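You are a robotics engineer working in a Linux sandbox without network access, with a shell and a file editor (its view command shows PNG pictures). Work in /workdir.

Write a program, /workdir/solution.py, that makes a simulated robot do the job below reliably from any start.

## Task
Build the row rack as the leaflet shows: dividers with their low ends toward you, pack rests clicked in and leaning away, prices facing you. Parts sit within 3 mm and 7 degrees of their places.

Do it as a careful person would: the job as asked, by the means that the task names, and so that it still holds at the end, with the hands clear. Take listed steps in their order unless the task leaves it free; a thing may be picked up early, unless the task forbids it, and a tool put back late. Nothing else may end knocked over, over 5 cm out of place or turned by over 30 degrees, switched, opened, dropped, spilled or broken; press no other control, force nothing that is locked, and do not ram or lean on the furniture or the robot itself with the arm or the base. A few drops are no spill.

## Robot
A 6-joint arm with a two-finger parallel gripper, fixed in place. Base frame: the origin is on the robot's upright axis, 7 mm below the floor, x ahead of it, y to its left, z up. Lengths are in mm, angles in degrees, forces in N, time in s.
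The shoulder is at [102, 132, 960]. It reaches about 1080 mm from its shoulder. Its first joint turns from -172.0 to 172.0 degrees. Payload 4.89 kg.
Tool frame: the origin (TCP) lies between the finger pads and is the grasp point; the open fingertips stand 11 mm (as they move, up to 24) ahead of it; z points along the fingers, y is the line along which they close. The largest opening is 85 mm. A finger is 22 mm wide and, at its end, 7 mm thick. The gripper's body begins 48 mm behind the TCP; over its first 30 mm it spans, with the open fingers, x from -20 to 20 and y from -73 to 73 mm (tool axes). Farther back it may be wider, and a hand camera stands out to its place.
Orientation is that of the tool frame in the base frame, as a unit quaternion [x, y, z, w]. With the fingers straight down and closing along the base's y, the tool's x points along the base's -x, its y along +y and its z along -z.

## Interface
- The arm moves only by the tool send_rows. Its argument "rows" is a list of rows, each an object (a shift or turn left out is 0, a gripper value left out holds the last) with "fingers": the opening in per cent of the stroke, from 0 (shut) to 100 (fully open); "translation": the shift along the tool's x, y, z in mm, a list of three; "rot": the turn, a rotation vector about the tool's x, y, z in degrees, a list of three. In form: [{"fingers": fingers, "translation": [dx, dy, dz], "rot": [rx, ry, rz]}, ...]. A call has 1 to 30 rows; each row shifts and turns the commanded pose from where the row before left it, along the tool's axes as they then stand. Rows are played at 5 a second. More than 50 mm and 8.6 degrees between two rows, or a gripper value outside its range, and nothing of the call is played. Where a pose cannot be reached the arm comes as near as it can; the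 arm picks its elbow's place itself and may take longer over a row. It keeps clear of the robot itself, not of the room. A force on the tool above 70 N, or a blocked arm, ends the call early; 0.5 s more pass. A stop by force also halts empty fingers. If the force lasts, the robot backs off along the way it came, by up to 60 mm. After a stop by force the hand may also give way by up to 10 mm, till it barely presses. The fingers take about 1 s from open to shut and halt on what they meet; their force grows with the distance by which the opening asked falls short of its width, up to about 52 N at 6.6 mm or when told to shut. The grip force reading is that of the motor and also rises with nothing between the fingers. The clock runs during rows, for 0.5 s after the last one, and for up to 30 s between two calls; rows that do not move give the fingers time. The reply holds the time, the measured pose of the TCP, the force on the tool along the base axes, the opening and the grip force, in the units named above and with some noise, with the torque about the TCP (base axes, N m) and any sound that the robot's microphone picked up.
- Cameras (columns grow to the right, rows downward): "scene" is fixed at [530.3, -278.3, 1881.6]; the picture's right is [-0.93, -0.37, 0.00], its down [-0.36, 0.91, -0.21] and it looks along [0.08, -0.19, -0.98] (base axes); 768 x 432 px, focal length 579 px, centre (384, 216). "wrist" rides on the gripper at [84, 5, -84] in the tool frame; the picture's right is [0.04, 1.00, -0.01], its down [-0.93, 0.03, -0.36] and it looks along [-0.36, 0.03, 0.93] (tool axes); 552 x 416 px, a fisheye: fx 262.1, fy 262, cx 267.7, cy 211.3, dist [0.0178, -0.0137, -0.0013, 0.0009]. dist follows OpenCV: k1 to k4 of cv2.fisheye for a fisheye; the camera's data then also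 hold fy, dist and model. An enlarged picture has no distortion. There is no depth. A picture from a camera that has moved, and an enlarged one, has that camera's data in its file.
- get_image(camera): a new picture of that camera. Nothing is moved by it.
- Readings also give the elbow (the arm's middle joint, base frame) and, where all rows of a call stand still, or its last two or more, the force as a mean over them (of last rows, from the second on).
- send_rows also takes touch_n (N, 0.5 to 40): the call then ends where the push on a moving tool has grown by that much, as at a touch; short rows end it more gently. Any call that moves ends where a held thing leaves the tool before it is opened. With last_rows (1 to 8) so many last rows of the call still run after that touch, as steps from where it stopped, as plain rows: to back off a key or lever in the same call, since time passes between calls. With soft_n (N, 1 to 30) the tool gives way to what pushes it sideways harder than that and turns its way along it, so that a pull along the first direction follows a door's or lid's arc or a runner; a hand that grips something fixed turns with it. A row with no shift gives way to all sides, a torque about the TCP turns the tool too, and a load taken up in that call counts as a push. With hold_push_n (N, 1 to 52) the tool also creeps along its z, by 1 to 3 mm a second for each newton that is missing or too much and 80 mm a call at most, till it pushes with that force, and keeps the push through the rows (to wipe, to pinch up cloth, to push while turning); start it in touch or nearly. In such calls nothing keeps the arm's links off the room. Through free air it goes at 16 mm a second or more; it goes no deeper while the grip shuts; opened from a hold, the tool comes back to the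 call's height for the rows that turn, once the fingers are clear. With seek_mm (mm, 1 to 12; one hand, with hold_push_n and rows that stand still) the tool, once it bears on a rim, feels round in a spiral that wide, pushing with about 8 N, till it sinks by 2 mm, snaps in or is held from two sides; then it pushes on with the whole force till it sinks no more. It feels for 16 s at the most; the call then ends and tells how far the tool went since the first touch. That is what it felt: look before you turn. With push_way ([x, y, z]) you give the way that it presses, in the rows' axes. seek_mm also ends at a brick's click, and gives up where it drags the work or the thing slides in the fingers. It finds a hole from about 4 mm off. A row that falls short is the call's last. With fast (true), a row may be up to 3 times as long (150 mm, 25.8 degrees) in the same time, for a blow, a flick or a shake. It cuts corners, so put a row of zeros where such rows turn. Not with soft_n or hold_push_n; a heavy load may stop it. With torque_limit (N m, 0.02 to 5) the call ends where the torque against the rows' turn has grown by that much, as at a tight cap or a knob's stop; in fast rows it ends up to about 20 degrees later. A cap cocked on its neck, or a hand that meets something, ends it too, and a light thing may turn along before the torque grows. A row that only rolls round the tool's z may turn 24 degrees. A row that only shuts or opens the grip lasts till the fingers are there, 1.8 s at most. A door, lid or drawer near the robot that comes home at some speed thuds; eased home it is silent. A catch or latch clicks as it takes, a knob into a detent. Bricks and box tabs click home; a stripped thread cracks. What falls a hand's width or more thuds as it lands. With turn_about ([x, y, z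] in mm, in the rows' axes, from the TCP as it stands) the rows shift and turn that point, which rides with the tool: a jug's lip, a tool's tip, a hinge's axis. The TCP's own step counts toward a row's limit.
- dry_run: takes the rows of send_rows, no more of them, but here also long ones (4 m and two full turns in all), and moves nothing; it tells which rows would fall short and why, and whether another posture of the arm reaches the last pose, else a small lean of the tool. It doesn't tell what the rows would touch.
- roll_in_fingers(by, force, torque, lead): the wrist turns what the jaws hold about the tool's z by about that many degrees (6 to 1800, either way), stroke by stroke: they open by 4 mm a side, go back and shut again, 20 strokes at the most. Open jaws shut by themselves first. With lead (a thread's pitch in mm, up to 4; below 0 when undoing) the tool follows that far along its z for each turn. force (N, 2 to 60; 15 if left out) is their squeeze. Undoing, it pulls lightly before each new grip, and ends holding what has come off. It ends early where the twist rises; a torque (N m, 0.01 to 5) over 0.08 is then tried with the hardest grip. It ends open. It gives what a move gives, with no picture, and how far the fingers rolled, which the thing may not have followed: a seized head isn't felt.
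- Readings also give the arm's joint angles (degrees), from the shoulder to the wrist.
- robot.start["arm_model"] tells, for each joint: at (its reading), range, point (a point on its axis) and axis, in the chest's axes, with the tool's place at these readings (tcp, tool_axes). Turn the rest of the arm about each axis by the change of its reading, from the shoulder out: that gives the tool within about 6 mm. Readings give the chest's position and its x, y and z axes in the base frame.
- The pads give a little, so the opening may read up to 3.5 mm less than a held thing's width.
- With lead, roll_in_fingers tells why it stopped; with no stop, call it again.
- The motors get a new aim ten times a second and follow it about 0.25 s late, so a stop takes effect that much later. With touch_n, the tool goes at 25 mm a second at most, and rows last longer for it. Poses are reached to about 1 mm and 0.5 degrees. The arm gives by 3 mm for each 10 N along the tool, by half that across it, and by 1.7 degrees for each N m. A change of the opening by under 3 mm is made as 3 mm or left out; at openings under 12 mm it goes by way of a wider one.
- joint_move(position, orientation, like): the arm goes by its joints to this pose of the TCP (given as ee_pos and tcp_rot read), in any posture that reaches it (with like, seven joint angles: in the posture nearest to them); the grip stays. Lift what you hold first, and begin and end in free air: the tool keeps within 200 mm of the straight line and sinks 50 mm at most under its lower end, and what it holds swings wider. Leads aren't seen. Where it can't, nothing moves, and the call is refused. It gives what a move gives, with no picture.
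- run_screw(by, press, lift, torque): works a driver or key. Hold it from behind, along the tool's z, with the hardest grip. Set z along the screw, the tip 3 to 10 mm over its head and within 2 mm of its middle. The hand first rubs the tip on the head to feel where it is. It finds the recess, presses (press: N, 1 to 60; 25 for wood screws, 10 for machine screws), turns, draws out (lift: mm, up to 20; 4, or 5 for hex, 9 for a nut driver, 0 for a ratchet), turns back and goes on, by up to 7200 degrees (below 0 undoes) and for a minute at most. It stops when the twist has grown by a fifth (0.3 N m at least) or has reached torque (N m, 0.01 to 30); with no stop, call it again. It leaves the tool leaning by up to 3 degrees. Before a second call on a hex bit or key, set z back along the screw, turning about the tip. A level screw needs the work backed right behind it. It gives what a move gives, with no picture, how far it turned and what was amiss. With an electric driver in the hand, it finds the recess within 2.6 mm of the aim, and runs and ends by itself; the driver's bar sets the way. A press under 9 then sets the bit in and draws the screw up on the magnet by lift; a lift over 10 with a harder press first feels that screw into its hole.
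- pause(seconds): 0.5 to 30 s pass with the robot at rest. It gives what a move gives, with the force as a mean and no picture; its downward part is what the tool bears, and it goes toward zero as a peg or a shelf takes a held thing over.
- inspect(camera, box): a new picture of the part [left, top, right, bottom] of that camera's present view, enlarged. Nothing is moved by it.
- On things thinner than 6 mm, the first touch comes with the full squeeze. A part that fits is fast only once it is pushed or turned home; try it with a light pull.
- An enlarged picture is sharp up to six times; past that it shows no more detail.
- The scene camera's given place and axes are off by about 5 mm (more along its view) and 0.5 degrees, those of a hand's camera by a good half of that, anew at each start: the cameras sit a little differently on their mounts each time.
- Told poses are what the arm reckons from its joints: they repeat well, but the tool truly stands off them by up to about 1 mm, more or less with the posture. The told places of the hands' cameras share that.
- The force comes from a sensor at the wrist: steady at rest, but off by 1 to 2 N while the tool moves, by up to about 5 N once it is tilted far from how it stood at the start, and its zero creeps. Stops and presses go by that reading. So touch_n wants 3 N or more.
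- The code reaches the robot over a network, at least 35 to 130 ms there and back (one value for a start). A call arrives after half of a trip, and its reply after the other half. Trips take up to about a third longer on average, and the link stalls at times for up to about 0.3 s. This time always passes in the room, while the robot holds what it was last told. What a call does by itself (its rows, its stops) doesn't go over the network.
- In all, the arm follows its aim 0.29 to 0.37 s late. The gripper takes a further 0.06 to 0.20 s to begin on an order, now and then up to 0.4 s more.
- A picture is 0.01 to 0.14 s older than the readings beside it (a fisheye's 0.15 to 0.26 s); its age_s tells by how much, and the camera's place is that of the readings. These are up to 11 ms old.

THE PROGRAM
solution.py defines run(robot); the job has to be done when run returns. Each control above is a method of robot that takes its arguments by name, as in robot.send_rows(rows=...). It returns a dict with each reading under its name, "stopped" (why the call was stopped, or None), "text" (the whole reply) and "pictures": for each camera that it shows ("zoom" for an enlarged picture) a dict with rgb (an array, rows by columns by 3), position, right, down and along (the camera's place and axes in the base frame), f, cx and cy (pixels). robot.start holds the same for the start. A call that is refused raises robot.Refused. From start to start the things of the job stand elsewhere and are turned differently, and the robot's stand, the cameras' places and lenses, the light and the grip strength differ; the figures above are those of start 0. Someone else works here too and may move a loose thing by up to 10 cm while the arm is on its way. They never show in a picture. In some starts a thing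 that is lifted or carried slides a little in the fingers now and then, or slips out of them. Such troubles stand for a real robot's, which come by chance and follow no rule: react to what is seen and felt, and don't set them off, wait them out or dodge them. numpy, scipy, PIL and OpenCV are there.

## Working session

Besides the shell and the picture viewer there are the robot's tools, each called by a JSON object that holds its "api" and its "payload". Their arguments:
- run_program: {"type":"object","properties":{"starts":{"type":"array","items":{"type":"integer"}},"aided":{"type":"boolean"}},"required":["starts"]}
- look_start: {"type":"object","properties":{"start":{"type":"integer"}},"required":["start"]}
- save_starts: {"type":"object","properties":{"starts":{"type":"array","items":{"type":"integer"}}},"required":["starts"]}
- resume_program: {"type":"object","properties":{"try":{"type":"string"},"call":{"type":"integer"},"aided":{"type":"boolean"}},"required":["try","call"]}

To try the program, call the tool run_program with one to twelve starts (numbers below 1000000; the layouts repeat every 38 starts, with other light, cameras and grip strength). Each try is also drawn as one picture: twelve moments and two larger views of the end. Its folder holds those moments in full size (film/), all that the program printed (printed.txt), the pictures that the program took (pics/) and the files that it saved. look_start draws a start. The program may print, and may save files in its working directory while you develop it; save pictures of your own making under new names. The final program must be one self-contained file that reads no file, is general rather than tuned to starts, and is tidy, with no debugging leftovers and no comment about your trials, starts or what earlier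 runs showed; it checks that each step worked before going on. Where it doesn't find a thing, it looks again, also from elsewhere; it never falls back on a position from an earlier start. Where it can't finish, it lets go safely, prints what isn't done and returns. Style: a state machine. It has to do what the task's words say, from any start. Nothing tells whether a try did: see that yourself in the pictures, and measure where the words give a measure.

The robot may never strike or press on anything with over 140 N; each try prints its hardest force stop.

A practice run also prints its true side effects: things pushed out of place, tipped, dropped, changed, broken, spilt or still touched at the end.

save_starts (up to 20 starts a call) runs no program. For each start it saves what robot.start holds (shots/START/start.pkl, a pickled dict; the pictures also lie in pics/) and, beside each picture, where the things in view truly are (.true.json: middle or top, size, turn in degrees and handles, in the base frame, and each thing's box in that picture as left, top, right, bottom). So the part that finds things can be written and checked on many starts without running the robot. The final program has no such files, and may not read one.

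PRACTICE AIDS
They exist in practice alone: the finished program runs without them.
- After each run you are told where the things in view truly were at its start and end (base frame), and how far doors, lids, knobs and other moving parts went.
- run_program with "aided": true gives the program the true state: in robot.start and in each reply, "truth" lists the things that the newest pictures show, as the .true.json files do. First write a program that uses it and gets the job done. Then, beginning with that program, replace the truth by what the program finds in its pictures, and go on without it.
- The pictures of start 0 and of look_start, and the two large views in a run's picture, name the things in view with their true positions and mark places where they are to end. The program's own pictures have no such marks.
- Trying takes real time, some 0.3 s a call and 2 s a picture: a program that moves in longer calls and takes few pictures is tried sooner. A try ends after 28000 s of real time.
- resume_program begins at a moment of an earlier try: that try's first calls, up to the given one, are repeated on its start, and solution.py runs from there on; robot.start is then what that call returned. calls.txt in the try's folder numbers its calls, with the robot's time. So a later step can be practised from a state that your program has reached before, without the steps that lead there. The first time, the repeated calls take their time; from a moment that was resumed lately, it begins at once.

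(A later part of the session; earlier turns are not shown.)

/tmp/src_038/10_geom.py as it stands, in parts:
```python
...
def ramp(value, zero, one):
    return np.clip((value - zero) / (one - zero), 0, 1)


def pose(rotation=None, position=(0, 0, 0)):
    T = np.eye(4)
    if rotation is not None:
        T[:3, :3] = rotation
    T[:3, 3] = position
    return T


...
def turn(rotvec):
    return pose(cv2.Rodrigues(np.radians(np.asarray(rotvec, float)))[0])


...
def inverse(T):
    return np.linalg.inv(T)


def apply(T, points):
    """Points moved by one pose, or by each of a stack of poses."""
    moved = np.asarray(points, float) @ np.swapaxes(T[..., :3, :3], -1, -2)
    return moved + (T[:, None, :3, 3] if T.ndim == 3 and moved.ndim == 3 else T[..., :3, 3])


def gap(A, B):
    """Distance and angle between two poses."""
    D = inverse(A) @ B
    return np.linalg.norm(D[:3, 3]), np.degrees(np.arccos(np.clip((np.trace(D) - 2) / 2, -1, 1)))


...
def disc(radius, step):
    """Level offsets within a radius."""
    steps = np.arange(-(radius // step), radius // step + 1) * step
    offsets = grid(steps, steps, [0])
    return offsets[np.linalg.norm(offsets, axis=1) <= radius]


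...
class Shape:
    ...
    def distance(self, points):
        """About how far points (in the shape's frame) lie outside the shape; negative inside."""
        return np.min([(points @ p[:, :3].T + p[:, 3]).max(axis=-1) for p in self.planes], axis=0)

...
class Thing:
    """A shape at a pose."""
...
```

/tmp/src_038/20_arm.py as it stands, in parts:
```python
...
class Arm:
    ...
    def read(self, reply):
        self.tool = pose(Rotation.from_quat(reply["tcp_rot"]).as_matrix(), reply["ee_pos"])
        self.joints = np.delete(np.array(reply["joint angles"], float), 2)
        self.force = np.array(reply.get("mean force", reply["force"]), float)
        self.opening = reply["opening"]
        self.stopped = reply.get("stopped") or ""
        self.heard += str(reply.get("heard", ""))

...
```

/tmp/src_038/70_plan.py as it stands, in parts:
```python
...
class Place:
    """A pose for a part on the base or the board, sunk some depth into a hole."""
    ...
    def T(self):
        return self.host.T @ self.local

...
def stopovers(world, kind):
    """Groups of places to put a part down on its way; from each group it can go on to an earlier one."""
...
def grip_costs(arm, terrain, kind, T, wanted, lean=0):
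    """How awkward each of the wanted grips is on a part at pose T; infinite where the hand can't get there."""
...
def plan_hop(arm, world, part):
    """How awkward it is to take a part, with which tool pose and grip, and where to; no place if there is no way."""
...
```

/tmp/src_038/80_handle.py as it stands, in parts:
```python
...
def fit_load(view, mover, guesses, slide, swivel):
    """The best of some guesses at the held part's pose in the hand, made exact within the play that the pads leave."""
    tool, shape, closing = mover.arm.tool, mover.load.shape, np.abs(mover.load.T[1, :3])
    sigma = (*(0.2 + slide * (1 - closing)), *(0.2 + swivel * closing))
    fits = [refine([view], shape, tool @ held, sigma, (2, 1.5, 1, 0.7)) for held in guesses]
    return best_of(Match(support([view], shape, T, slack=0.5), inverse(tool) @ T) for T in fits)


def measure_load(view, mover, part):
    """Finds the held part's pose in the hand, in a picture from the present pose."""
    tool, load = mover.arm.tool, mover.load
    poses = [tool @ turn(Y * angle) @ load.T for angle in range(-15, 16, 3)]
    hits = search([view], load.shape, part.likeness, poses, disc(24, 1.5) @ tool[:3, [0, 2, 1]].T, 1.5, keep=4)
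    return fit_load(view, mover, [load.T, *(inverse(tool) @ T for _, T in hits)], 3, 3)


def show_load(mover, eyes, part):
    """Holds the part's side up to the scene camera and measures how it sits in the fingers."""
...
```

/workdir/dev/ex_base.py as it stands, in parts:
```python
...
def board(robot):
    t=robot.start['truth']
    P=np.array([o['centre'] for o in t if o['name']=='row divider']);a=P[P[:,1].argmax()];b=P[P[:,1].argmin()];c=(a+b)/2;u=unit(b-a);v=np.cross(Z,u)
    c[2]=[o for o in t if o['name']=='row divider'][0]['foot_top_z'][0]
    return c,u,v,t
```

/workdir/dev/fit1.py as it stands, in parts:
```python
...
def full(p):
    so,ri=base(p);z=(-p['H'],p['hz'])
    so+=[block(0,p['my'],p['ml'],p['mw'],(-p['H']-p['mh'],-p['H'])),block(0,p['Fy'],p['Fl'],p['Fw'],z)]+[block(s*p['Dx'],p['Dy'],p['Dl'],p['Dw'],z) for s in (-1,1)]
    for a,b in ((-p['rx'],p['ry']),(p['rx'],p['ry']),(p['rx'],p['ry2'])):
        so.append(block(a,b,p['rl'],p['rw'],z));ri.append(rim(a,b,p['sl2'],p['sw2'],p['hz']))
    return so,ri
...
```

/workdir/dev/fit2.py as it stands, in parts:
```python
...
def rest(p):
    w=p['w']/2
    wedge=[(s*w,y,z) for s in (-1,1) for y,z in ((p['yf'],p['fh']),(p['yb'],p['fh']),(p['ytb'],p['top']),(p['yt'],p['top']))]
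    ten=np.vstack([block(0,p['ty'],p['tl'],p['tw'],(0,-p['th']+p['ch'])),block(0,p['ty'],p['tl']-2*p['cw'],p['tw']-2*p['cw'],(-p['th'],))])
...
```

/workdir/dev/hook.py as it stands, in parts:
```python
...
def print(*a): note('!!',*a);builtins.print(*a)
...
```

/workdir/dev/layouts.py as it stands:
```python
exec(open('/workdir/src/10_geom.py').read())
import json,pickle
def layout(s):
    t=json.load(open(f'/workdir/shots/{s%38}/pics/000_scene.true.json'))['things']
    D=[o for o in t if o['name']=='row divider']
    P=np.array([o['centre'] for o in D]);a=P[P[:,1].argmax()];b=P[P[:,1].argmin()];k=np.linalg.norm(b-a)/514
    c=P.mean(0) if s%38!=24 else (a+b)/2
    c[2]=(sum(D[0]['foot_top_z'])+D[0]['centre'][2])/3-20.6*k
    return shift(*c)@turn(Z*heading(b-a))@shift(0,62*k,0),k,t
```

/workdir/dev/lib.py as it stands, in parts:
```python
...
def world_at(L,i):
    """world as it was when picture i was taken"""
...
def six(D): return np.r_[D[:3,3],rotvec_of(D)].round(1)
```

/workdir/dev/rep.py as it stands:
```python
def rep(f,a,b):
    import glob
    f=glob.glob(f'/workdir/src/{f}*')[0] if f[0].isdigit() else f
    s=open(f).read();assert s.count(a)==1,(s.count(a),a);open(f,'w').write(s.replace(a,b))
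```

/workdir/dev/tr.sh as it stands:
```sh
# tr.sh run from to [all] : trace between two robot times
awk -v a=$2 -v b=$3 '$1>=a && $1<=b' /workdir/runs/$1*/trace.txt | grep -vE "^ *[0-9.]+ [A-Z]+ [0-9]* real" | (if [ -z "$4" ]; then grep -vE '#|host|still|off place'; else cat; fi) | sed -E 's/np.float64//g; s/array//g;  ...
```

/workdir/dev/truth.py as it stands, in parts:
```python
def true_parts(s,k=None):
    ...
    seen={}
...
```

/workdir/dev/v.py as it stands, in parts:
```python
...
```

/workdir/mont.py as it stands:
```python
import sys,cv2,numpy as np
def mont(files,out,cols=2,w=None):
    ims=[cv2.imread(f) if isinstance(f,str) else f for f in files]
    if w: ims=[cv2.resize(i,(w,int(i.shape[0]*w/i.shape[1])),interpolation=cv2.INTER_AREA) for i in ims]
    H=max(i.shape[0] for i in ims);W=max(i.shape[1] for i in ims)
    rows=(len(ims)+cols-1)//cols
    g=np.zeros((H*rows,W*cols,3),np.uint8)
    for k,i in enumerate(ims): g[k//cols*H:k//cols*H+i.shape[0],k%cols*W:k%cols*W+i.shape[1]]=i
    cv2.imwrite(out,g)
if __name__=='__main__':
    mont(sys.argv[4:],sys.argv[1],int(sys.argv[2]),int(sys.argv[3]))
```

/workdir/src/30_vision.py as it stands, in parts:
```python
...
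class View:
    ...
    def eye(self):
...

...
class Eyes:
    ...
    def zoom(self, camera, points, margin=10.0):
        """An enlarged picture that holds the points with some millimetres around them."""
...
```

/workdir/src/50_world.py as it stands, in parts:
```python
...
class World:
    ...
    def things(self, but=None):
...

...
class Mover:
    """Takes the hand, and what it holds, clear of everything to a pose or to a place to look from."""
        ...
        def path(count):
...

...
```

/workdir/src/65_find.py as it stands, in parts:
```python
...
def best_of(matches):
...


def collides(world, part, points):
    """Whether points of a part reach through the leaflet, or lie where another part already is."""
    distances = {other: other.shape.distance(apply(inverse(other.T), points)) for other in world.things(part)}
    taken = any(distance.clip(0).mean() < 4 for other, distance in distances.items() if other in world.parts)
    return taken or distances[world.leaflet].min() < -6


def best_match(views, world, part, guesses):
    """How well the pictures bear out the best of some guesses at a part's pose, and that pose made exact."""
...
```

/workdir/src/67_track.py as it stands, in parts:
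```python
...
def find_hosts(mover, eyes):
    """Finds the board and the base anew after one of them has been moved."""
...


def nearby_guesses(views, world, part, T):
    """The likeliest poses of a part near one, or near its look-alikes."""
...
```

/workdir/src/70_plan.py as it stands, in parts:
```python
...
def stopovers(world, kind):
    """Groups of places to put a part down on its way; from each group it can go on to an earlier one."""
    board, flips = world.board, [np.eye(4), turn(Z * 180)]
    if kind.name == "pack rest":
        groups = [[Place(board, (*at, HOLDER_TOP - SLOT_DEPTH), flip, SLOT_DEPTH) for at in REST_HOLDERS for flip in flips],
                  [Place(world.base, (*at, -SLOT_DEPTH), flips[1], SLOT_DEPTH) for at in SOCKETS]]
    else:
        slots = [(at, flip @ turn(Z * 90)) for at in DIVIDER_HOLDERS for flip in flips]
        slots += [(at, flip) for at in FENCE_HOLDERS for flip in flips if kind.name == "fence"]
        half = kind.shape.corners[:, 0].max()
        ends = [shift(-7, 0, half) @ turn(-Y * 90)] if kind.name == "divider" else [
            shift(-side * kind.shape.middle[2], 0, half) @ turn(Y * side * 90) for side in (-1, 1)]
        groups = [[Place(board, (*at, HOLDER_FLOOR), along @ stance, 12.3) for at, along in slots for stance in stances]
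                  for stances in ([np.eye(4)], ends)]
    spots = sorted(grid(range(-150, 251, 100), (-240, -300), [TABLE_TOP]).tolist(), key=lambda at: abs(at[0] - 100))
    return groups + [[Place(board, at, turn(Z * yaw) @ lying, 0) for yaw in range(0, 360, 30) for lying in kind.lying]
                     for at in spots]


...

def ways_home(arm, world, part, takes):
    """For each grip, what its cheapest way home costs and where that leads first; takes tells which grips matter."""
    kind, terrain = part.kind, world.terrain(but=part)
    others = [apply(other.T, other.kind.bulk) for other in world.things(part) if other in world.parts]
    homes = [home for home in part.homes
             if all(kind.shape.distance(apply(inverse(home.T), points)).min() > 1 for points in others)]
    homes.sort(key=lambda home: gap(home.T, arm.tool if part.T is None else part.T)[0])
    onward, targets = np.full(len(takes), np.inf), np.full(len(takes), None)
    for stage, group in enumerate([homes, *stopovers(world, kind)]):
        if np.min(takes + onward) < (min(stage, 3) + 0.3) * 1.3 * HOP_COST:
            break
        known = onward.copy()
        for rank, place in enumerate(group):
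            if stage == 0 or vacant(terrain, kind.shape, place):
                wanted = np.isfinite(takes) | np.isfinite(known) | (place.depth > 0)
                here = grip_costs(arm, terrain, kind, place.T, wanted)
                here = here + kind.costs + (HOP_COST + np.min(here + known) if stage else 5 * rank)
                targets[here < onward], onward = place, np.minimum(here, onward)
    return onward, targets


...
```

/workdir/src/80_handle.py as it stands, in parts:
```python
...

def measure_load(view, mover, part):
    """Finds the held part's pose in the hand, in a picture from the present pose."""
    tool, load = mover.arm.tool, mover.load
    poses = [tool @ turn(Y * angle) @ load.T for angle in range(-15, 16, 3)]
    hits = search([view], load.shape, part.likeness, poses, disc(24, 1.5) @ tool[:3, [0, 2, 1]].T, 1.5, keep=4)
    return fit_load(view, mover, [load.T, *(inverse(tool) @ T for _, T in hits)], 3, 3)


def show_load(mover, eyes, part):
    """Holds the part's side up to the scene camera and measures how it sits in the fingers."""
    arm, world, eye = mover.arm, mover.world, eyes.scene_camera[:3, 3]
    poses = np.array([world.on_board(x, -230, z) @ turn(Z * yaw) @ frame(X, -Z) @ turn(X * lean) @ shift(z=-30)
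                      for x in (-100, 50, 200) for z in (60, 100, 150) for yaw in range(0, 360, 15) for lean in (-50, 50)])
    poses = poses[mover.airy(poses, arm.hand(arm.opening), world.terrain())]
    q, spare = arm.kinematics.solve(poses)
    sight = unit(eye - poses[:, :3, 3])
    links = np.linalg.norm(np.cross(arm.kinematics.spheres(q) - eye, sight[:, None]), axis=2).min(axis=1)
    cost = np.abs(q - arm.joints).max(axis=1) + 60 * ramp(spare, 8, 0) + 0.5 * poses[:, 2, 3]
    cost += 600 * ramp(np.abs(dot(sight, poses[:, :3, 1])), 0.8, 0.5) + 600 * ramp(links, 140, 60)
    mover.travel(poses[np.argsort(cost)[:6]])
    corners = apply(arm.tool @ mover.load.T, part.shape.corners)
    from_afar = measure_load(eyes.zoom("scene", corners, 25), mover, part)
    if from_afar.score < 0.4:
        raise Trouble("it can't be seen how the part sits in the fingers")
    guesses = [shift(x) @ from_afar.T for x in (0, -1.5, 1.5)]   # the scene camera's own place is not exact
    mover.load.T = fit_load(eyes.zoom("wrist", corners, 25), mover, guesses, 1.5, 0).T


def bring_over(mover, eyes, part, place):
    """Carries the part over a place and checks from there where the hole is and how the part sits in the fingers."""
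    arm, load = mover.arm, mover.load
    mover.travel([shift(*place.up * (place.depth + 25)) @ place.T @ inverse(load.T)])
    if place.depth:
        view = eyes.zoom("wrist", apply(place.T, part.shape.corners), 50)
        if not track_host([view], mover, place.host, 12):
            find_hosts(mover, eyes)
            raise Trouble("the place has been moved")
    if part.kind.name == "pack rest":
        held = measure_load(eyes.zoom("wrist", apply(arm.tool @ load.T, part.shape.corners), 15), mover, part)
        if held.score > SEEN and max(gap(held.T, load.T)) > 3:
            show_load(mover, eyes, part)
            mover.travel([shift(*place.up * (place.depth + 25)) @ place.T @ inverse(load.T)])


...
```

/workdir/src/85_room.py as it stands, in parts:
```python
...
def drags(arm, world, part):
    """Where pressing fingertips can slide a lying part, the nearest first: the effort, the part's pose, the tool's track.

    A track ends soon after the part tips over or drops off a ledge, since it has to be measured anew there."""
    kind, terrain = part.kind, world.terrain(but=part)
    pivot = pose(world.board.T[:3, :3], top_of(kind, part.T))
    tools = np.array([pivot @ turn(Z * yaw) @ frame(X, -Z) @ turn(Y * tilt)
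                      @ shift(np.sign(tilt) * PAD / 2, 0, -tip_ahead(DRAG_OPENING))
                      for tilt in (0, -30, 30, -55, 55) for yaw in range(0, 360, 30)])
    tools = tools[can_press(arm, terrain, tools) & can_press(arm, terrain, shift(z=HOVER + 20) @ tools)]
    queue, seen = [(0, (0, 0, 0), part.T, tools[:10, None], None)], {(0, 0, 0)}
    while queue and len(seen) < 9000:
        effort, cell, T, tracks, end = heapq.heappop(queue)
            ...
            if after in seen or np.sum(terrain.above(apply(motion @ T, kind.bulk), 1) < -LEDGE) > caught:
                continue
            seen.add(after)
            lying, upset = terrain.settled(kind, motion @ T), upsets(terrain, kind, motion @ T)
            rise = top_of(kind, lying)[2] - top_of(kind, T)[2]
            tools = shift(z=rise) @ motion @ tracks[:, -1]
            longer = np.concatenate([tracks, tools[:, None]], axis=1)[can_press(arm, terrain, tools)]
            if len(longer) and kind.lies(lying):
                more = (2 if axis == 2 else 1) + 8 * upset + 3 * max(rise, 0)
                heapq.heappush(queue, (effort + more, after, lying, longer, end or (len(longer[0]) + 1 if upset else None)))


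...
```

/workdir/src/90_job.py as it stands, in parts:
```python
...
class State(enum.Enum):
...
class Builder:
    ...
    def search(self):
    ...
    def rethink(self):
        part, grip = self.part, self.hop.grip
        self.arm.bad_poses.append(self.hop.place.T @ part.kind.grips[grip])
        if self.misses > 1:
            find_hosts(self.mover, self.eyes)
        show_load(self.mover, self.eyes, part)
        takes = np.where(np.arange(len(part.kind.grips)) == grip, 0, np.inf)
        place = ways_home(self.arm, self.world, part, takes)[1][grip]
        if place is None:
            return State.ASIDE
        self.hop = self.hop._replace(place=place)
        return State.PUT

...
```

```bash
cd /workdir && pkill -f t_last; cp -r src /tmp/src_040 && python - <<'E'
exec(open('dev/rep.py').read())
rep('70','''    return groups + [[Place(board, at, turn(Z * yaw) @ lying, 0) for yaw in range(0, 360, 30) for lying in kind.lying]
                     for at in spots]
''','''    on_table = [(at, kind.lying) for at in spots] + [(at, [np.eye(4)]) for at in spots if kind.name == "pack rest"]
    return groups + [[Place(board, at, turn(Z * yaw) @ stance, 0) for yaw in range(0, 360, 30) for stance in stances]
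                     for at, stances in on_table]
''')
rep('70','''def ways_home(arm, world, part, takes):
    """For each grip, what its cheapest way home costs and where that leads first; takes tells which grips matter."""
    kind, terrain = part.kind, world.terrain(but=part)
    others = [apply(other.T, other.kind.bulk) for other in world.things(part) if other in world.parts]
    homes = [home for home in part.homes
             if all(kind.shape.distance(apply(inverse(home.T), points)).min() > 1 for points in others)]
    homes.sort(key=lambda home: gap(home.T, arm.tool if part.T is None else part.T)[0])
    onward, targets = np.full(len(takes), np.inf), np.full(len(takes), None)
    for stage, group in enumerate([homes, *stopovers(world, kind)]):
''','''def free_homes(arm, world, terrain, part):
    """A part's empty homes, the nearest first; but the socket that the most grips reach is kept for the last pack rest."""
    kind = part.kind
    others = [apply(other.T, other.kind.bulk) for other in world.things(part) if other in world.parts]
    homes = [home for home in part.homes
             if all(kind.shape.distance(apply(inverse(home.T), points)).min() > 1 for points in others)]
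    if kind.name == "pack rest":
        return sorted(homes, key=lambda home: np.isfinite(grip_costs(arm, terrain, kind, home.T, True)).sum())
    return sorted(homes, key=lambda home: gap(home.T, arm.tool if part.T is None else part.T)[0])


def ways_home(arm, world, part, takes):
    """For each grip, what its cheapest way home costs and where that leads first; takes tells which grips matter."""
    kind, terrain = part.kind, world.terrain(but=part)
    onward, targets = np.full(len(takes), np.inf), np.full(len(takes), None)
    for stage, group in enumerate([free_homes(arm, world, terrain, part), *stopovers(world, kind)]):
''')
rep('70','else 5 * rank)','else 20 * rank)')
rep('65','''    """Whether points of a part reach through the leaflet, or lie where another part already is."""''',
'''    """Whether points of a part reach through the leaflet's drawings, or lie where another part already is."""''')
rep('65','''    return taken or distances[world.leaflet].min() < -6''','''    return taken or np.any((distances[world.leaflet] < -6) & (points[:, 2] > world.board.T[2, 3] + 15))''')
rep('80','''def measure_load(view, mover, part):
    """Finds the held part's pose in the hand, in a picture from the present pose."""
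    tool, load = mover.arm.tool, mover.load
    poses = [tool @ turn(Y * angle) @ load.T for angle in range(-15, 16, 3)]
    hits = search([view], load.shape, part.likeness, poses, disc(24, 1.5) @ tool[:3, [0, 2, 1]].T, 1.5, keep=4)
    return fit_load(view, mover, [load.T, *(inverse(tool) @ T for _, T in hits)], 3, 3)
''','''def measure_load(view, mover, part, held):
    """Finds the held part's pose in the hand near a guess, in a picture from the present pose."""
    tool = mover.arm.tool
    poses = [tool @ turn(Y * angle) @ held for angle in range(-15, 16, 3)]
    hits = search([view], part.shape, part.likeness, poses, disc(24, 1.5) @ tool[:3, [0, 2, 1]].T, 1.5, keep=4)
    return fit_load(view, mover, [held, *(inverse(tool) @ T for _, T in hits)], 3, 3)
''')
rep('80','''    from_afar = measure_load(eyes.zoom("scene", corners, 25), mover, part)
''','''    view = eyes.zoom("scene", corners, 25)
    from_afar, *twins = (measure_load(view, mover, part, held) for held in mover.load.T @ part.kind.look_alikes)
    if best_of(twins).score > from_afar.score + 0.15:
        from_afar = best_of(twins)
''')
rep('80','''part.shape.corners), 15), mover, part)''','''part.shape.corners), 15), mover, part, load.T)''')
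rep('90','''        part, grip = self.part, self.hop.grip
        self.arm.bad_poses.append(self.hop.place.T @ part.kind.grips[grip])
        if self.misses > 1:
            find_hosts(self.mover, self.eyes)
        show_load(self.mover, self.eyes, part)
        takes = np.where(np.arange(len(part.kind.grips)) == grip, 0, np.inf)
        place = ways_home(self.arm, self.world, part, takes)[1][grip]
        if place is None:
            return State.ASIDE
        self.hop = self.hop._replace(place=place)
''','''        part, grip, grips = self.part, self.hop.grip, self.part.kind.grips
        self.arm.bad_poses.append(self.hop.place.T @ grips[grip])
        if self.misses > 1:
            find_hosts(self.mover, self.eyes)
        show_load(self.mover, self.eyes, part)
        off = [sum(gap(inverse(self.mover.load.T), T)) for T in grips]
        grip = np.argmin(off) if off[grip] > 20 else grip
        place = ways_home(self.arm, self.world, part, np.where(np.arange(len(grips)) == grip, 0, np.inf))[1][grip]
        if place is None:
            return State.ASIDE
        self.hop = self.hop._replace(grip=grip, place=place)
''')
rep('85','''    A track ends soon after the part tips over or drops off a ledge, since it has to be measured anew there."""
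''','''    A track ends soon after the part tips over or drops off a ledge, since it has to be measured anew there;
    each drag that has not freed the part makes it end later.
    """
''')
rep('85','''                more = (2 if axis == 2 else 1) + 8 * upset + 3 * max(rise, 0)
                heapq.heappush(queue, (effort + more, after, lying, longer, end or (len(longer[0]) + 1 if upset else None)))
''','''                to_leaflet = world.leaflet.shape.distance(apply(inverse(world.leaflet.T) @ lying, kind.probes)).min()
                more = (2 if axis == 2 else 1) + 8 * upset + 3 * max(rise, 0) + 3 * ramp(to_leaflet, 25, 10)
                cut = len(longer[0]) + 1 + 2 * len(part.drag_aims) if upset else None
                heapq.heappush(queue, (effort + more, after, lying, longer, end or cut))
''')
E
cat > dev/t_twin.py <<'E'
exec(open('/workdir/dev/lib.py').read())
for d in sys.argv[1:]:
    if not os.path.exists(d+'/log.pkl'): continue
    L=load(os.path.basename(d));arm=L['arm']
    for i,e in enumerate(L['log']):
        if e['load'] is None or np.linalg.norm(e['picture']['position']-e['tool'][:3,3])<200: continue
        w,p=world_at(L,i);v=L['view'](i);mv=Mover(arm,L['eyes']);mv.world=w;mv.load=Thing(p.shape,e['load'])
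        if p.kind.name=='fence': continue
        print(d[5:],i,p.kind.name,np.array([measure_load(v,mv,p,h).score for h in e['load']@p.kind.look_alikes]),flush=True)
E
(timeout 550 python dev/t_twin.py runs/040_* runs/039_* runs/038_* > /tmp/a.txt 2>&1 &
cat > /tmp/t4.py <<'E'
exec(open('/workdir/dev/lib.py').read())
L=load('040_start114031');arm=L['arm']
for i in (59,74,96,129,209,212):
    vs=[L['view'](j) for j in (i,i+1,i+2)];w,p=world_at(L,i);B=inverse(w.board.T)
    g=p.T if p.T is not None else world_at(L,i+3)[1].T
    m=best_match(vs,w,p,nearby_guesses(vs,w,p,g));p.T=m.T;print(i,'%.2f'%m.score,six(B@p.T))
    t=time.time();h=plan_hop(arm,w,p);print('  ',h.cost,h.grip,h.place and six(h.place.local),'%.0fs'%(time.time()-t),flush=True)
E
python /tmp/t4.py; wait); cat /tmp/a.txt | paste - -
```

```text
59 0.88 [ 302.  -205.3   -5.2   88.3  -76.5  -55.1]
   12.792260044465355 280 [-101.    18.5  -10.     0.     0.   180. ] 1s
74 0.93 [ 283.1   36.7    3.1    5.9 -145.4 -102.7]
   0.11224013814995557 202 [  12.9 -239.6   -6.    83.6   83.6   58.8] 2s
96 0.89 [-172.9   70.     0.2   92.   -27.9  -26. ]
   2.660776824763856 96 [  49.9 -239.6  -26.    -0.    -0.   -90. ] 10s
129 0.91 [-173.2  149.2   -5.    95.7  -22.4  -13.9]
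   3.147733376871294 96 [  49.9 -239.6  -26.    -0.    -0.   -90. ] 7s
209 0.46 [167.6 133.  -10.  102.4 -53.3 -90.5]
   inf None None 0s
212 0.68 [181.3 131.7 -10.6 -65.9 -70.8  68.7]
   inf None None 0s
040_start114025 138 pack rest [0.91 0.56]	040_start114025 146 pack rest [0.83 0.49]
040_start114026 99 pack rest [0.94 0.69]	040_start114027 70 pack rest [0.86 0.55]
040_start114027 90 pack rest [0.92 0.57]	040_start114027 126 pack rest [0.9  0.66]
040_start114027 147 pack rest [0.84 0.57]	040_start114029 76 pack rest [0.91 0.52]
040_start114031 91 pack rest [0.8  0.77]	040_start114031 135 pack rest [0.5  0.81]
040_start114031 139 pack rest [0.5  0.82]	040_start114031 144 pack rest [0.48 0.83]
040_start114031 148 pack rest [0.48 0.88]	040_start114031 358 pack rest [0.9  0.62]
040_start114032 110 pack rest [0.87 0.46]	040_start114035 65 pack rest [0.9  0.59]
040_start114035 81 pack rest [0.94 0.5 ]	040_start114037 76 pack rest [0.86 0.55]
040_start114037 142 divider [0.95 0.53 0.45]	039_start114000 64 pack rest [0.88 0.65]
039_start114000 92 pack rest [0.96 0.67]	039_start114000 108 pack rest [0.91 0.65]
039_start114003 107 pack rest [0.92 0.41]	039_start114003 127 pack rest [0.86 0.51]
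039_start114006 76 pack rest [0.9  0.47]	039_start114006 86 pack rest [0.92 0.54]
039_start114006 139 divider [0.91 0.53 0.53]	039_start114006 142 divider [0.95 0.53 0.49]
039_start114010 90 pack rest [0.86 0.54]	039_start114010 158 divider [0.95 0.55 0.48]
039_start114012 95 pack rest [0.9  0.48]	039_start114012 159 divider [0.92 0.54 0.52]
039_start114013 74 pack rest [0.92 0.58]	039_start114013 105 pack rest [0.89 0.56]
039_start114013 109 pack rest [0.91 0.55]	039_start114014 64 pack rest [0.94 0.68]
039_start114014 72 pack rest [0.84 0.5 ]	039_start114014 88 pack rest [0.92 0.66]
039_start114014 116 pack rest [0.79 0.53]	039_start114015 120 pack rest [0.95 0.61]
039_start114015 128 pack rest [0.91 0.52]	039_start114015 136 pack rest [0.93 0.56]
039_start114015 138 pack rest [0.88 0.5 ]	038_start114001 64 pack rest [0.94 0.63]
038_start114001 72 pack rest [0.89 0.49]	038_start114001 89 pack rest [0.89 0.5 ]
038_start114001 91 pack rest [0.89 0.57]	038_start114001 142 divider [0.73 0.38 0.37]
038_start114002 101 pack rest [0.6  0.91]	038_start114004 79 pack rest [0.93 0.57]
038_start114005 90 pack rest [0.91 0.58]	038_start114007 148 divider [0.89 0.48 0.47]
038_start114007 242 pack rest [0.9  0.58]	038_start114007 275 pack rest [0.8  0.51]
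038_start114007 297 pack rest [0.88 0.42]	038_start114007 325 pack rest [0.9  0.55]
038_start114009 104 pack rest [0.87 0.55]	038_start114009 132 divider [0.95 0.6  0.45]
038_start114009 289 divider [0.94 0.59 0.41]	038_start114009 292 divider [0.95 0.59 0.41]
038_start114009 295 divider [0.95 0.61 0.44]	038_start114009 311 divider [0.94 0.53 0.56]
038_start114009 313 divider [0.95 0.52 0.56]	038_start114009 339 divider [0.87 0.62 0.48]
038_start114009 342 divider [0.9  0.57 0.49]	038_start114009 524 divider [0.85 0.45 0.55]
038_start114009 551 divider [0.92 0.53 0.45]	038_start114009 554 divider [0.92 0.52 0.46]
038_start114011 104 pack rest [0.9  0.75]	038_start114011 112 pack rest [0.92 0.65]
038_start114011 122 pack rest [0.91 0.54]	038_start114036 71 pack rest [0.92 0.6 ]
038_start114036 135 pack rest [0.92 0.48]	
```

```bash
cd /workdir && grep -n -B32 -A6 "load 0.[0-9]* 101 " runs/038_start114002/trace.txt | grep -v "  #" | cut -c1-160; sh dev/tr.sh 040_start114028 150 1700 | cut -c1-130 | grep -v -E "took|lower True|price" | head -70
```

```text
147- 409.7 CHOOSE 1 real 877
148- 409.7 LOCATE 1 real 877
149- 418.7   match 0.88 [91, 92, 93] [-1.2 20.3 -8.8  0.3  0.9 -0.5] vs guess [-0.8  0.2  0.9  0.1  1.  -0.3]
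150- 418.7 JUDGE 1 real 894
151- 418.7   host True [91, 92, 93] [0.93 0.93 0.57] [-0.4  0.5 -0.   0.   0.   0.1]
152- 418.7   off place [-0.2  0.9  0.7  0.3  1.  -0.6]
153- 418.7 CHOOSE 1 real 896
154- 418.7 LOCATE 2 real 896
155- 435.1   match 0.90 [94, 95, 96] [-147.8   73.7    0.2   69.5  -77.2  -71.8] vs guess [-0.4  1.9 -0.4  0.3  0.8  0.8]
156- 435.1 JUDGE 2 real 915
157- 435.1 PLAN 2 real 915
158- 435.1   drag (7, array([-182.6,   75. ,   35.8]), array([-202.6,   65. ,   35. ]), np.float64(0.0)) 92.9s
159- 435.1 DRAG 2 real 1008
162- 484.1 CHOOSE 2 real 1047
163- 484.1 LOCATE 2 real 1047
164- 496.9   match 0.73 [97, 98, 99] [-152.2   73.    -5.1  -59.5  -56.4   70.2] vs guess [-11.   -3.7 -14.5   2.   23.9 176.9]
165- 496.9 JUDGE 2 real 1067
166- 496.9 PLAN 2 real 1067
167- 496.9   plan 13 grip 416 w 33 cost 11 tilt 15 -> stop [  29. -199.  -11.] tilt 1 1.9s
168- 496.9 TAKE 2 real 1069
169- 504.4   still True 100 0.82
173- 510.9   took [-0.5  0.  -0.5  0.   0.   0. ]
174- 510.9 PUT 2 real 1081
175- 510.9 !! PUT: there is no clear way for the arm
176- 510.9 WITHDRAW 2 real 1082
177- 521.3 RETHINK 2 real 1093
178: 524.6   load 0.60 101 in tool [ 1.6  0.  -5.9 -0.  15.3  0. ]
179- 524.6   load 0.68 102 in tool [ 2.3 -0.3 -5.4 -0.1 15.3 -0.1]
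180- 524.6 PUT 2 real 1101
181- 529.9   load 0.72 103 in tool [-0.3 -0.1  0.4 -0.1  0.6 -0. ]
184- 534.3   lower True [-0.3 -1.7 -0.4 -0.   0.   0.1]
 185.0 match 0.94 [59, 60, 61] [-320.1 84.4 -5.3 108.7 -15.5 -11.3] 
 185.0 plan 6 grip 88 w 33 cost 2 tilt 0 -> stop [ 86. -238. -6.] tilt 0 6.3s
 204.7 load 0.91 63 in tool [ 0.1 -0. -1.2 0. -0.5 -0.1]
 221.0 match 0.90 [64, 65, 66] [ 86.6 -237.9 -5.2 84.2 -83.7 -58.2] 
 221.0 plan 10 grip 35 w 33 cost 21 tilt 65 -> stop [-100. 18. -10.] tilt 45 0.9s
 247.1 load 0.85 69 in tool [-0.3 0.1 -0.3 -0. -0.9 0.1]
 266.7 match 0.93 [70, 71, 72] [-100.3 19.5 -8.4 0.5 0.2 -179.1] 
 266.7 plan 0 grip 612 w 33 cost 0 tilt 0 -> home [-100. 18. -10.] tilt 0 0.2s
 293.1 load 0.89 75 in tool [-0.1 0.2 -0.8 -0. -0.2 0. ]
 306.0 click True
 317.6 match 0.95 [76, 77, 78] [-100.1 18.8 -9.5 0.1 0.1 0.9] 
 330.1 match 0.87 [79, 80, 81] [ 181.7 -200.4 -1.5 94.7 77.4 72.4] 
 330.1 plan 3 grip 150 w 33 cost 6 tilt 18 -> stop [ 86. -238. -6.] tilt 8 2.9s
 357.8 load 0.80 83 in tool [ 0.5 -0.1 -0.6 -0. -2.1 0. ]
 374.1 match 0.87 [84, 85, 86] [ 85.6 -237.6 -5.6 83.8 -83.1 -58.3] 
 374.1 plan 10 grip 35 w 33 cost 21 tilt 64 -> stop [ 0. 18. -10.] tilt 45 0.7s
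 402.1 load 0.88 89 in tool [-0. 0.2 -0.7 -0. 0.4 0.1]
 420.7 match 0.93 [90, 91, 92] [ 0.1 18.3 -8.1 0.2 0.3 -178.4] 
 420.7 plan 4 grip 648 w 20 cost 40 tilt 27 -> home [ 0. 18. -10.] tilt 27 0.2s
 442.2 load 0.73 95 in tool [ 0.9 0.3 -1.1 0.1 0.1 -0.3]
 464.7 click False
 481.0 match 0.93 [96, 97, 98] [-0.1 18.8 -7.9 0.4 -0.4 -1.9] 
 481.0 plan 0 grip 612 w 33 cost 0 tilt 1 -> home [ 0. 18. -10.] tilt 0 0.2s
 497.1 load 0.89 101 in tool [ 0.3 0.1 -0.9 -0. -0.7 -0. ]
 510.1 click True
 522.3 match 0.93 [102, 103, 104] [ 0.1 18.8 -9.5 0.2 -0. 1.1] 
 533.3 match 0.88 [105, 106, 107] [292.2 7.9 2.8 77.2 -92.7 -65.5] 
 533.3 plan 10 grip 170 w 33 cost 22 tilt 31 -> stop [ 81. -279. -6.] tilt 32 10.0s
 557.5 load 0.79 109 in tool [-0.4 -0.2 0.2 0.1 0.7 -0.2]
 574.2 match 0.93 [110, 111, 112] [ 81.2 -277.8 -5.6 98.4 -55.1 -40.3] 
 574.2 plan 10 grip 35 w 33 cost 21 tilt 64 -> stop [100. 18. -10.] tilt 45 0.8s
 601.1 load 0.87 115 in tool [ 0.3 -0. -1. 0. 1. -0. ]
 643.3 match 0.89 [116, 117, 118] [102.5 16.2 -8.4 -0. 0.4 179.3] 
 643.3 plan 4 grip 607 w 33 cost 1 tilt 24 -> stop [ 231. -151. -15.] tilt 24 0.6s
 666.5 load 0.95 121 in tool [-0.7 0.1 0. 0. -0.6 0. ]
 685.1 match 0.89 [122, 123, 124] [ 232.2 -150.8 -15. -0. 0. -0.2] 
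 685.1 plan 4 grip 618 w 33 cost 4 tilt 24 -> home [100. 18. -10.] tilt 24 0.1s
 704.8 load 0.94 127 in tool [ 0.1 0.2 -1.8 -0. 1.9 0.1]
 719.2 click True
 734.2 match 0.91 [128, 129, 130] [102.9 17.5 -9.2 0. 0.1 0.8] 
 746.5 match 0.96 [131, 132, 133] [-254.2 -60.3 -13.6 0.5 -0.3 -89.6] 
 746.5 plan 0 grip 14 w 4 cost 0 tilt 0 -> home [-150. 3. -10.] tilt 0 2.1s
 787.0 match 0.92 [136, 137, 138] [-146.8 3.3 -9.7 -2.6 -2.9 89.3] 
 800.2 match 0.44 [139, 140, 141] [-189.9 -32.3 29.9 92.3 -122.9 35.3] 
 826.8 match 0.68 [142, 145, 148] [-160.1 -55.5 -7. 59.8 -60.9 -73.4] 
 826.8 match 0.55 [142, 145, 148] [-222.6 -49. -7.2 -60. 75.8 -70.4] 
 826.8 match 0.53 [142, 145, 148] [-209.6 -103.4 -1.8 -92.9 -1.1 0.8] 
 826.8 match 0.36 [142, 145, 148] [-119.7 13.9 5.2 88.5 -46.3 -45. ] 
 826.8 match 0.36 [142, 145, 148] [-118.6 25.6 6.2 82.5 -52.9 -42.4] 
 826.8 match 0.42 [142, 145, 148] [-161.6 -65.8 3.1 65.4 -60.5 -67.2] 
 826.8 match 0.56 [142, 145, 148] [-92.4 -63.7 4.1 0.3 121.9 132.3] 
 826.8 match 0.51 [142, 145, 148] [ -92.5 9. 5.7 5.7 -133.3 114.3] 
 826.8 match 0.90 [142, 145, 148] [-159. -55.3 -15.1 49.7 -49.5 -80. ] 
 826.8 match 0.76 [142, 145, 148] [-61.2 38.1 36.8 134. -2.5 1.2] 
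 826.8 match 0.41 [142, 145, 148] [115.4 -6. 20.2 -60.8 -79.1 53.9] 
 866.4 match 0.84 [151, 152, 153] [-159.5 -55. -15.6 49.8 -49.2 -80. ] 
 866.4 drag (5, ([-186.4, -60.9, 30.4]), ([-201.4, -60.9, 27.3]), (6.0)) 5.4s
 895.6 match 0.88 [154, 155, 156] [-169.6 -55.1 2.2 70.4 -69.7 -68.3] 
 895.6 plan 4 grip 438 w 70 cost 80 tilt 24 -> stop [-208. -68. 33.] tilt 66 1.6s
 966.0 match 0.37 [159, 160, 161] [-213.4 -76. 35.4 64.2 60.5 -64.8] 
 991.2 match 0.34 [162, 165, 168] [ -92.8 46.9 4.5 5.8 -124.1 125. ] 
 991.2 match 0.27 [162, 165, 168] [ -93.7 28.2 3.9 4.8 -124.9 125.8] 
 991.2 match 0.58 [162, 165, 168] [-97.1 -20.5 1.6 -0.1 124.5 128.3] 
 991.2 match 0.25 [162, 165, 168] [-95.6 51.7 5.2 91.6 13.2 3.4] 
 991.2 match 0.14 [162, 165, 168] [-118.5 23.3 3.4 73. 58.1 46.2] 
 991.2 match 0.46 [162, 165, 168] [-113.7 -3.7 3.6 88. 2.7 7.6] 
 991.2 match 0.60 [162, 165, 168] [ -96.9 0.4 3.5 0.1 134.3 -117.4] 
 991.2 match 0.51 [162, 165, 168] [-96.9 31.1 2.8 91.8 2.5 1.8] 
 991.2 match 0.80 [162, 165, 168] [-208. -67.5 40.3 99.8 -99.7 41.6] 
 991.2 match 0.46 [162, 165, 168] [ 45.8 -7.3 5.4 -51.1 65. -31.5] 
```

```bash
cd /workdir && python dev/v.py 040_start114028 "131,134,135,136,139,140,151,154,159" 3; cat > /tmp/t4.py <<'E'
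exec(open('/workdir/dev/lib.py').read())
L=load('038_start114002');arm=L['arm']
for i in (97,):
    vs=[L['view'](j) for j in (i,i+1,i+2)];w,p=world_at(L,i);B=inverse(w.board.T)
    g=p.T if p.T is not None else world_at(L,i+3)[1].T
    for k in range(3):
        t=time.time();m=best_match(vs,w,p,nearby_guesses(vs,w,p,g));g=m.T;print(i,'%.2f'%m.score,six(B@g),time.time()-t)
E
python /tmp/t4.py;  sh dev/tr.sh 040_start114028 746 800 a | cut -c1-130;  sh dev/tr.sh 040_start114028 895 966 a | cut -c1-130
```

```text
97 0.93 [-148.2   72.1   -0.1   70.3  -76.2  -70.9] 2.5711588859558105
97 0.93 [-148.2   72.1   -0.1   70.4  -76.1  -71.1] 1.7300899028778076
97 0.92 [-148.2   72.1   -0.2   70.4  -76.1  -71.1] 1.7001087665557861
 746.5 match 0.96 [131, 132, 133] [-254.2 -60.3 -13.6 0.5 -0.3 -89.6] 
 746.5 plan 0 grip 14 w 4 cost 0 tilt 0 -> home [-150. 3. -10.] tilt 0 2.1s
 752.6 still True 134 0.89
 755.8 #523 12 {'touch_n': 6} [ 0.1 -0.1 -0.5] F [-0.1 1.2 0.4] o 15.5 
 757.2 #524 1 [-0.2 -0.1 -0.5] F [-0.7 2. 0.4] o 4.0 
 759.0 #525 4 {'touch_n': 15} [ 0.5 -0.5 17.6] F [-0.3 0.7 0. ] o 3.5 
 759.0 took [-0.1 0. -0.5 0. 0. 0. ]
 767.9 host True [135] [0.93 0.54 0.16] [-0.3 1.4 -0. 0. -0. 0.1]
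 769.4 #530 3 [ 0.6 -0.3 32. ] F [-0.4 0.8 -0.1] o 3.5 
 771.2 #531 5 {'touch_n': 8} [ 0. -0.3 13.6] F [-0.4 1.1 0.6] o 3.5 
 773.5 #532 10 {'touch_n': 6} [0.1 0.1 0.3] F [-0.2 0.6 1.1] o 3.5 st 9: the force on the tool ch 
 773.5 lower True [ 0.2 -0.1 0.3 0.1 -0. -0.3]
 774.6 #533 1 [0.1 0.1 0.3] F [-0.2 0.5 0.6] o 16.0 
 776.7 #534 7 [ 0. 0.1 40.2] F [-0.2 0.7 0.2] o 16.0 
 787.0 match 0.92 [136, 137, 138] [-146.8 3.3 -9.7 -2.6 -2.9 89.3] 
 787.0 host True [138, 136, 137] [0.91 0.91 0.63] [-0.5 0.4 -0. 0. 0. 0. ]
 787.0 off place [ 0.1 -1.5 0.2 -3.4 -0.2 -0.7]
 895.6 match 0.88 [154, 155, 156] [-169.6 -55.1 2.2 70.4 -69.7 -68.3] 
 895.6 plan 4 grip 438 w 70 cost 80 tilt 24 -> stop [-208. -68. 33.] tilt 66 1.6s
 905.1 still True 157 0.94
 908.8 #606 14 {'touch_n': 6} [-0.5 0.2 -5.8] F [-0. 0.5 3.5] o 85.2 
 910.3 #607 1 [-2. -0.2 -1.2] F [-1.8 3.2 9.5] o 71.2 
 912.2 #608 4 {'touch_n': 15} [-0.2 -0.3 10.2] F [ 0.4 0.8 -0.8] o 71.2 
 912.2 took [ 0.7 0. -1. 0. -0.2 0. ]
 923.9 host True [158] [0.8 0.28 0.63] [ 0.1 1.8 0. 0. -0. 0.3]
 925.5 #613 3 [ 0.4 -0.3 33.9] F [0.3 0.5 1.2] o 71.2 
 927.3 #614 5 {'touch_n': 8} [ 0.3 -0.5 16.3] F [ 0.3 -0.1 1. ] o 71.2 
 928.6 #615 11 {'touch_n': 6} [ 0.4 -0.4 14.4] F [ 0.9 -0.1 2.3] o 71.2 st 4: the force on the tool ch 
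 929.5 #616 1 {'touch_n': 8} [-0.6 0.1 16. ] F [0.2 0.4 0.8] o 71.2 
 930.8 #617 11 {'touch_n': 6} [-0.8 -0.1 14.3] F [0.4 0.3 2.4] o 71.2 st 4: the force on the tool ch 
 931.8 #618 1 {'touch_n': 8} [ 0.8 0.1 16.3] F [0.5 0.2 1.6] o 71.2 
 933.1 #619 11 {'touch_n': 6} [ 0.6 0.2 14.4] F [1.1 0.1 2.1] o 71.2 st 4: the force on the tool ch 
 934.0 #620 1 {'touch_n': 8} [ 1.1 0. 15.5] F [-0.2 -0.1 1.5] o 71.2 
 935.3 #621 11 {'touch_n': 6} [ 0.8 -0. 14.4] F [ 0.3 -0.1 2.7] o 71.2 st 4: the force on the tool ch 
 936.2 #622 1 {'touch_n': 8} [-0.9 0.7 16. ] F [ 1.4 -0.3 1.1] o 71.2 
 937.5 #623 11 {'touch_n': 6} [-0.7 0.9 14.2] F [ 1.7 -0.5 3. ] o 71.2 st 4: the force on the tool ch 
 938.5 #624 1 {'touch_n': 8} [-0.2 -1. 16.3] F [0.6 0.1 1.4] o 71.2 
 939.8 #625 11 {'touch_n': 6} [-0.4 -1.1 14.3] F [0.9 0.7 1.7] o 71.2 st 4: the force on the tool ch 
 946.6 #626 5 {'hold_push_n': 9, 'seek_mm': 3} [0.9 1.1 1. ] F [0.1 0.2 7.6] o 71.2 st 5: it sank and bears again, 
 946.6 lower True [ 1.5 -1.9 -0.9 -1.3 -0.4 0.5]
 948.0 #627 3 [0.5 1.7 1.6] F [ 0.4 -1.4 1.1] o 71.2 
 949.3 #628 1 [0.3 1.5 2.4] F [ 0.7 -0. 1.4] o 83.5 
 951.4 #629 7 [ 0.1 2. 41.8] F [0.5 0.2 1.2] o 83.5 
 966.0 match 0.37 [159, 160, 161] [-213.4 -76. 35.4 64.2 60.5 -64.8] 
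```

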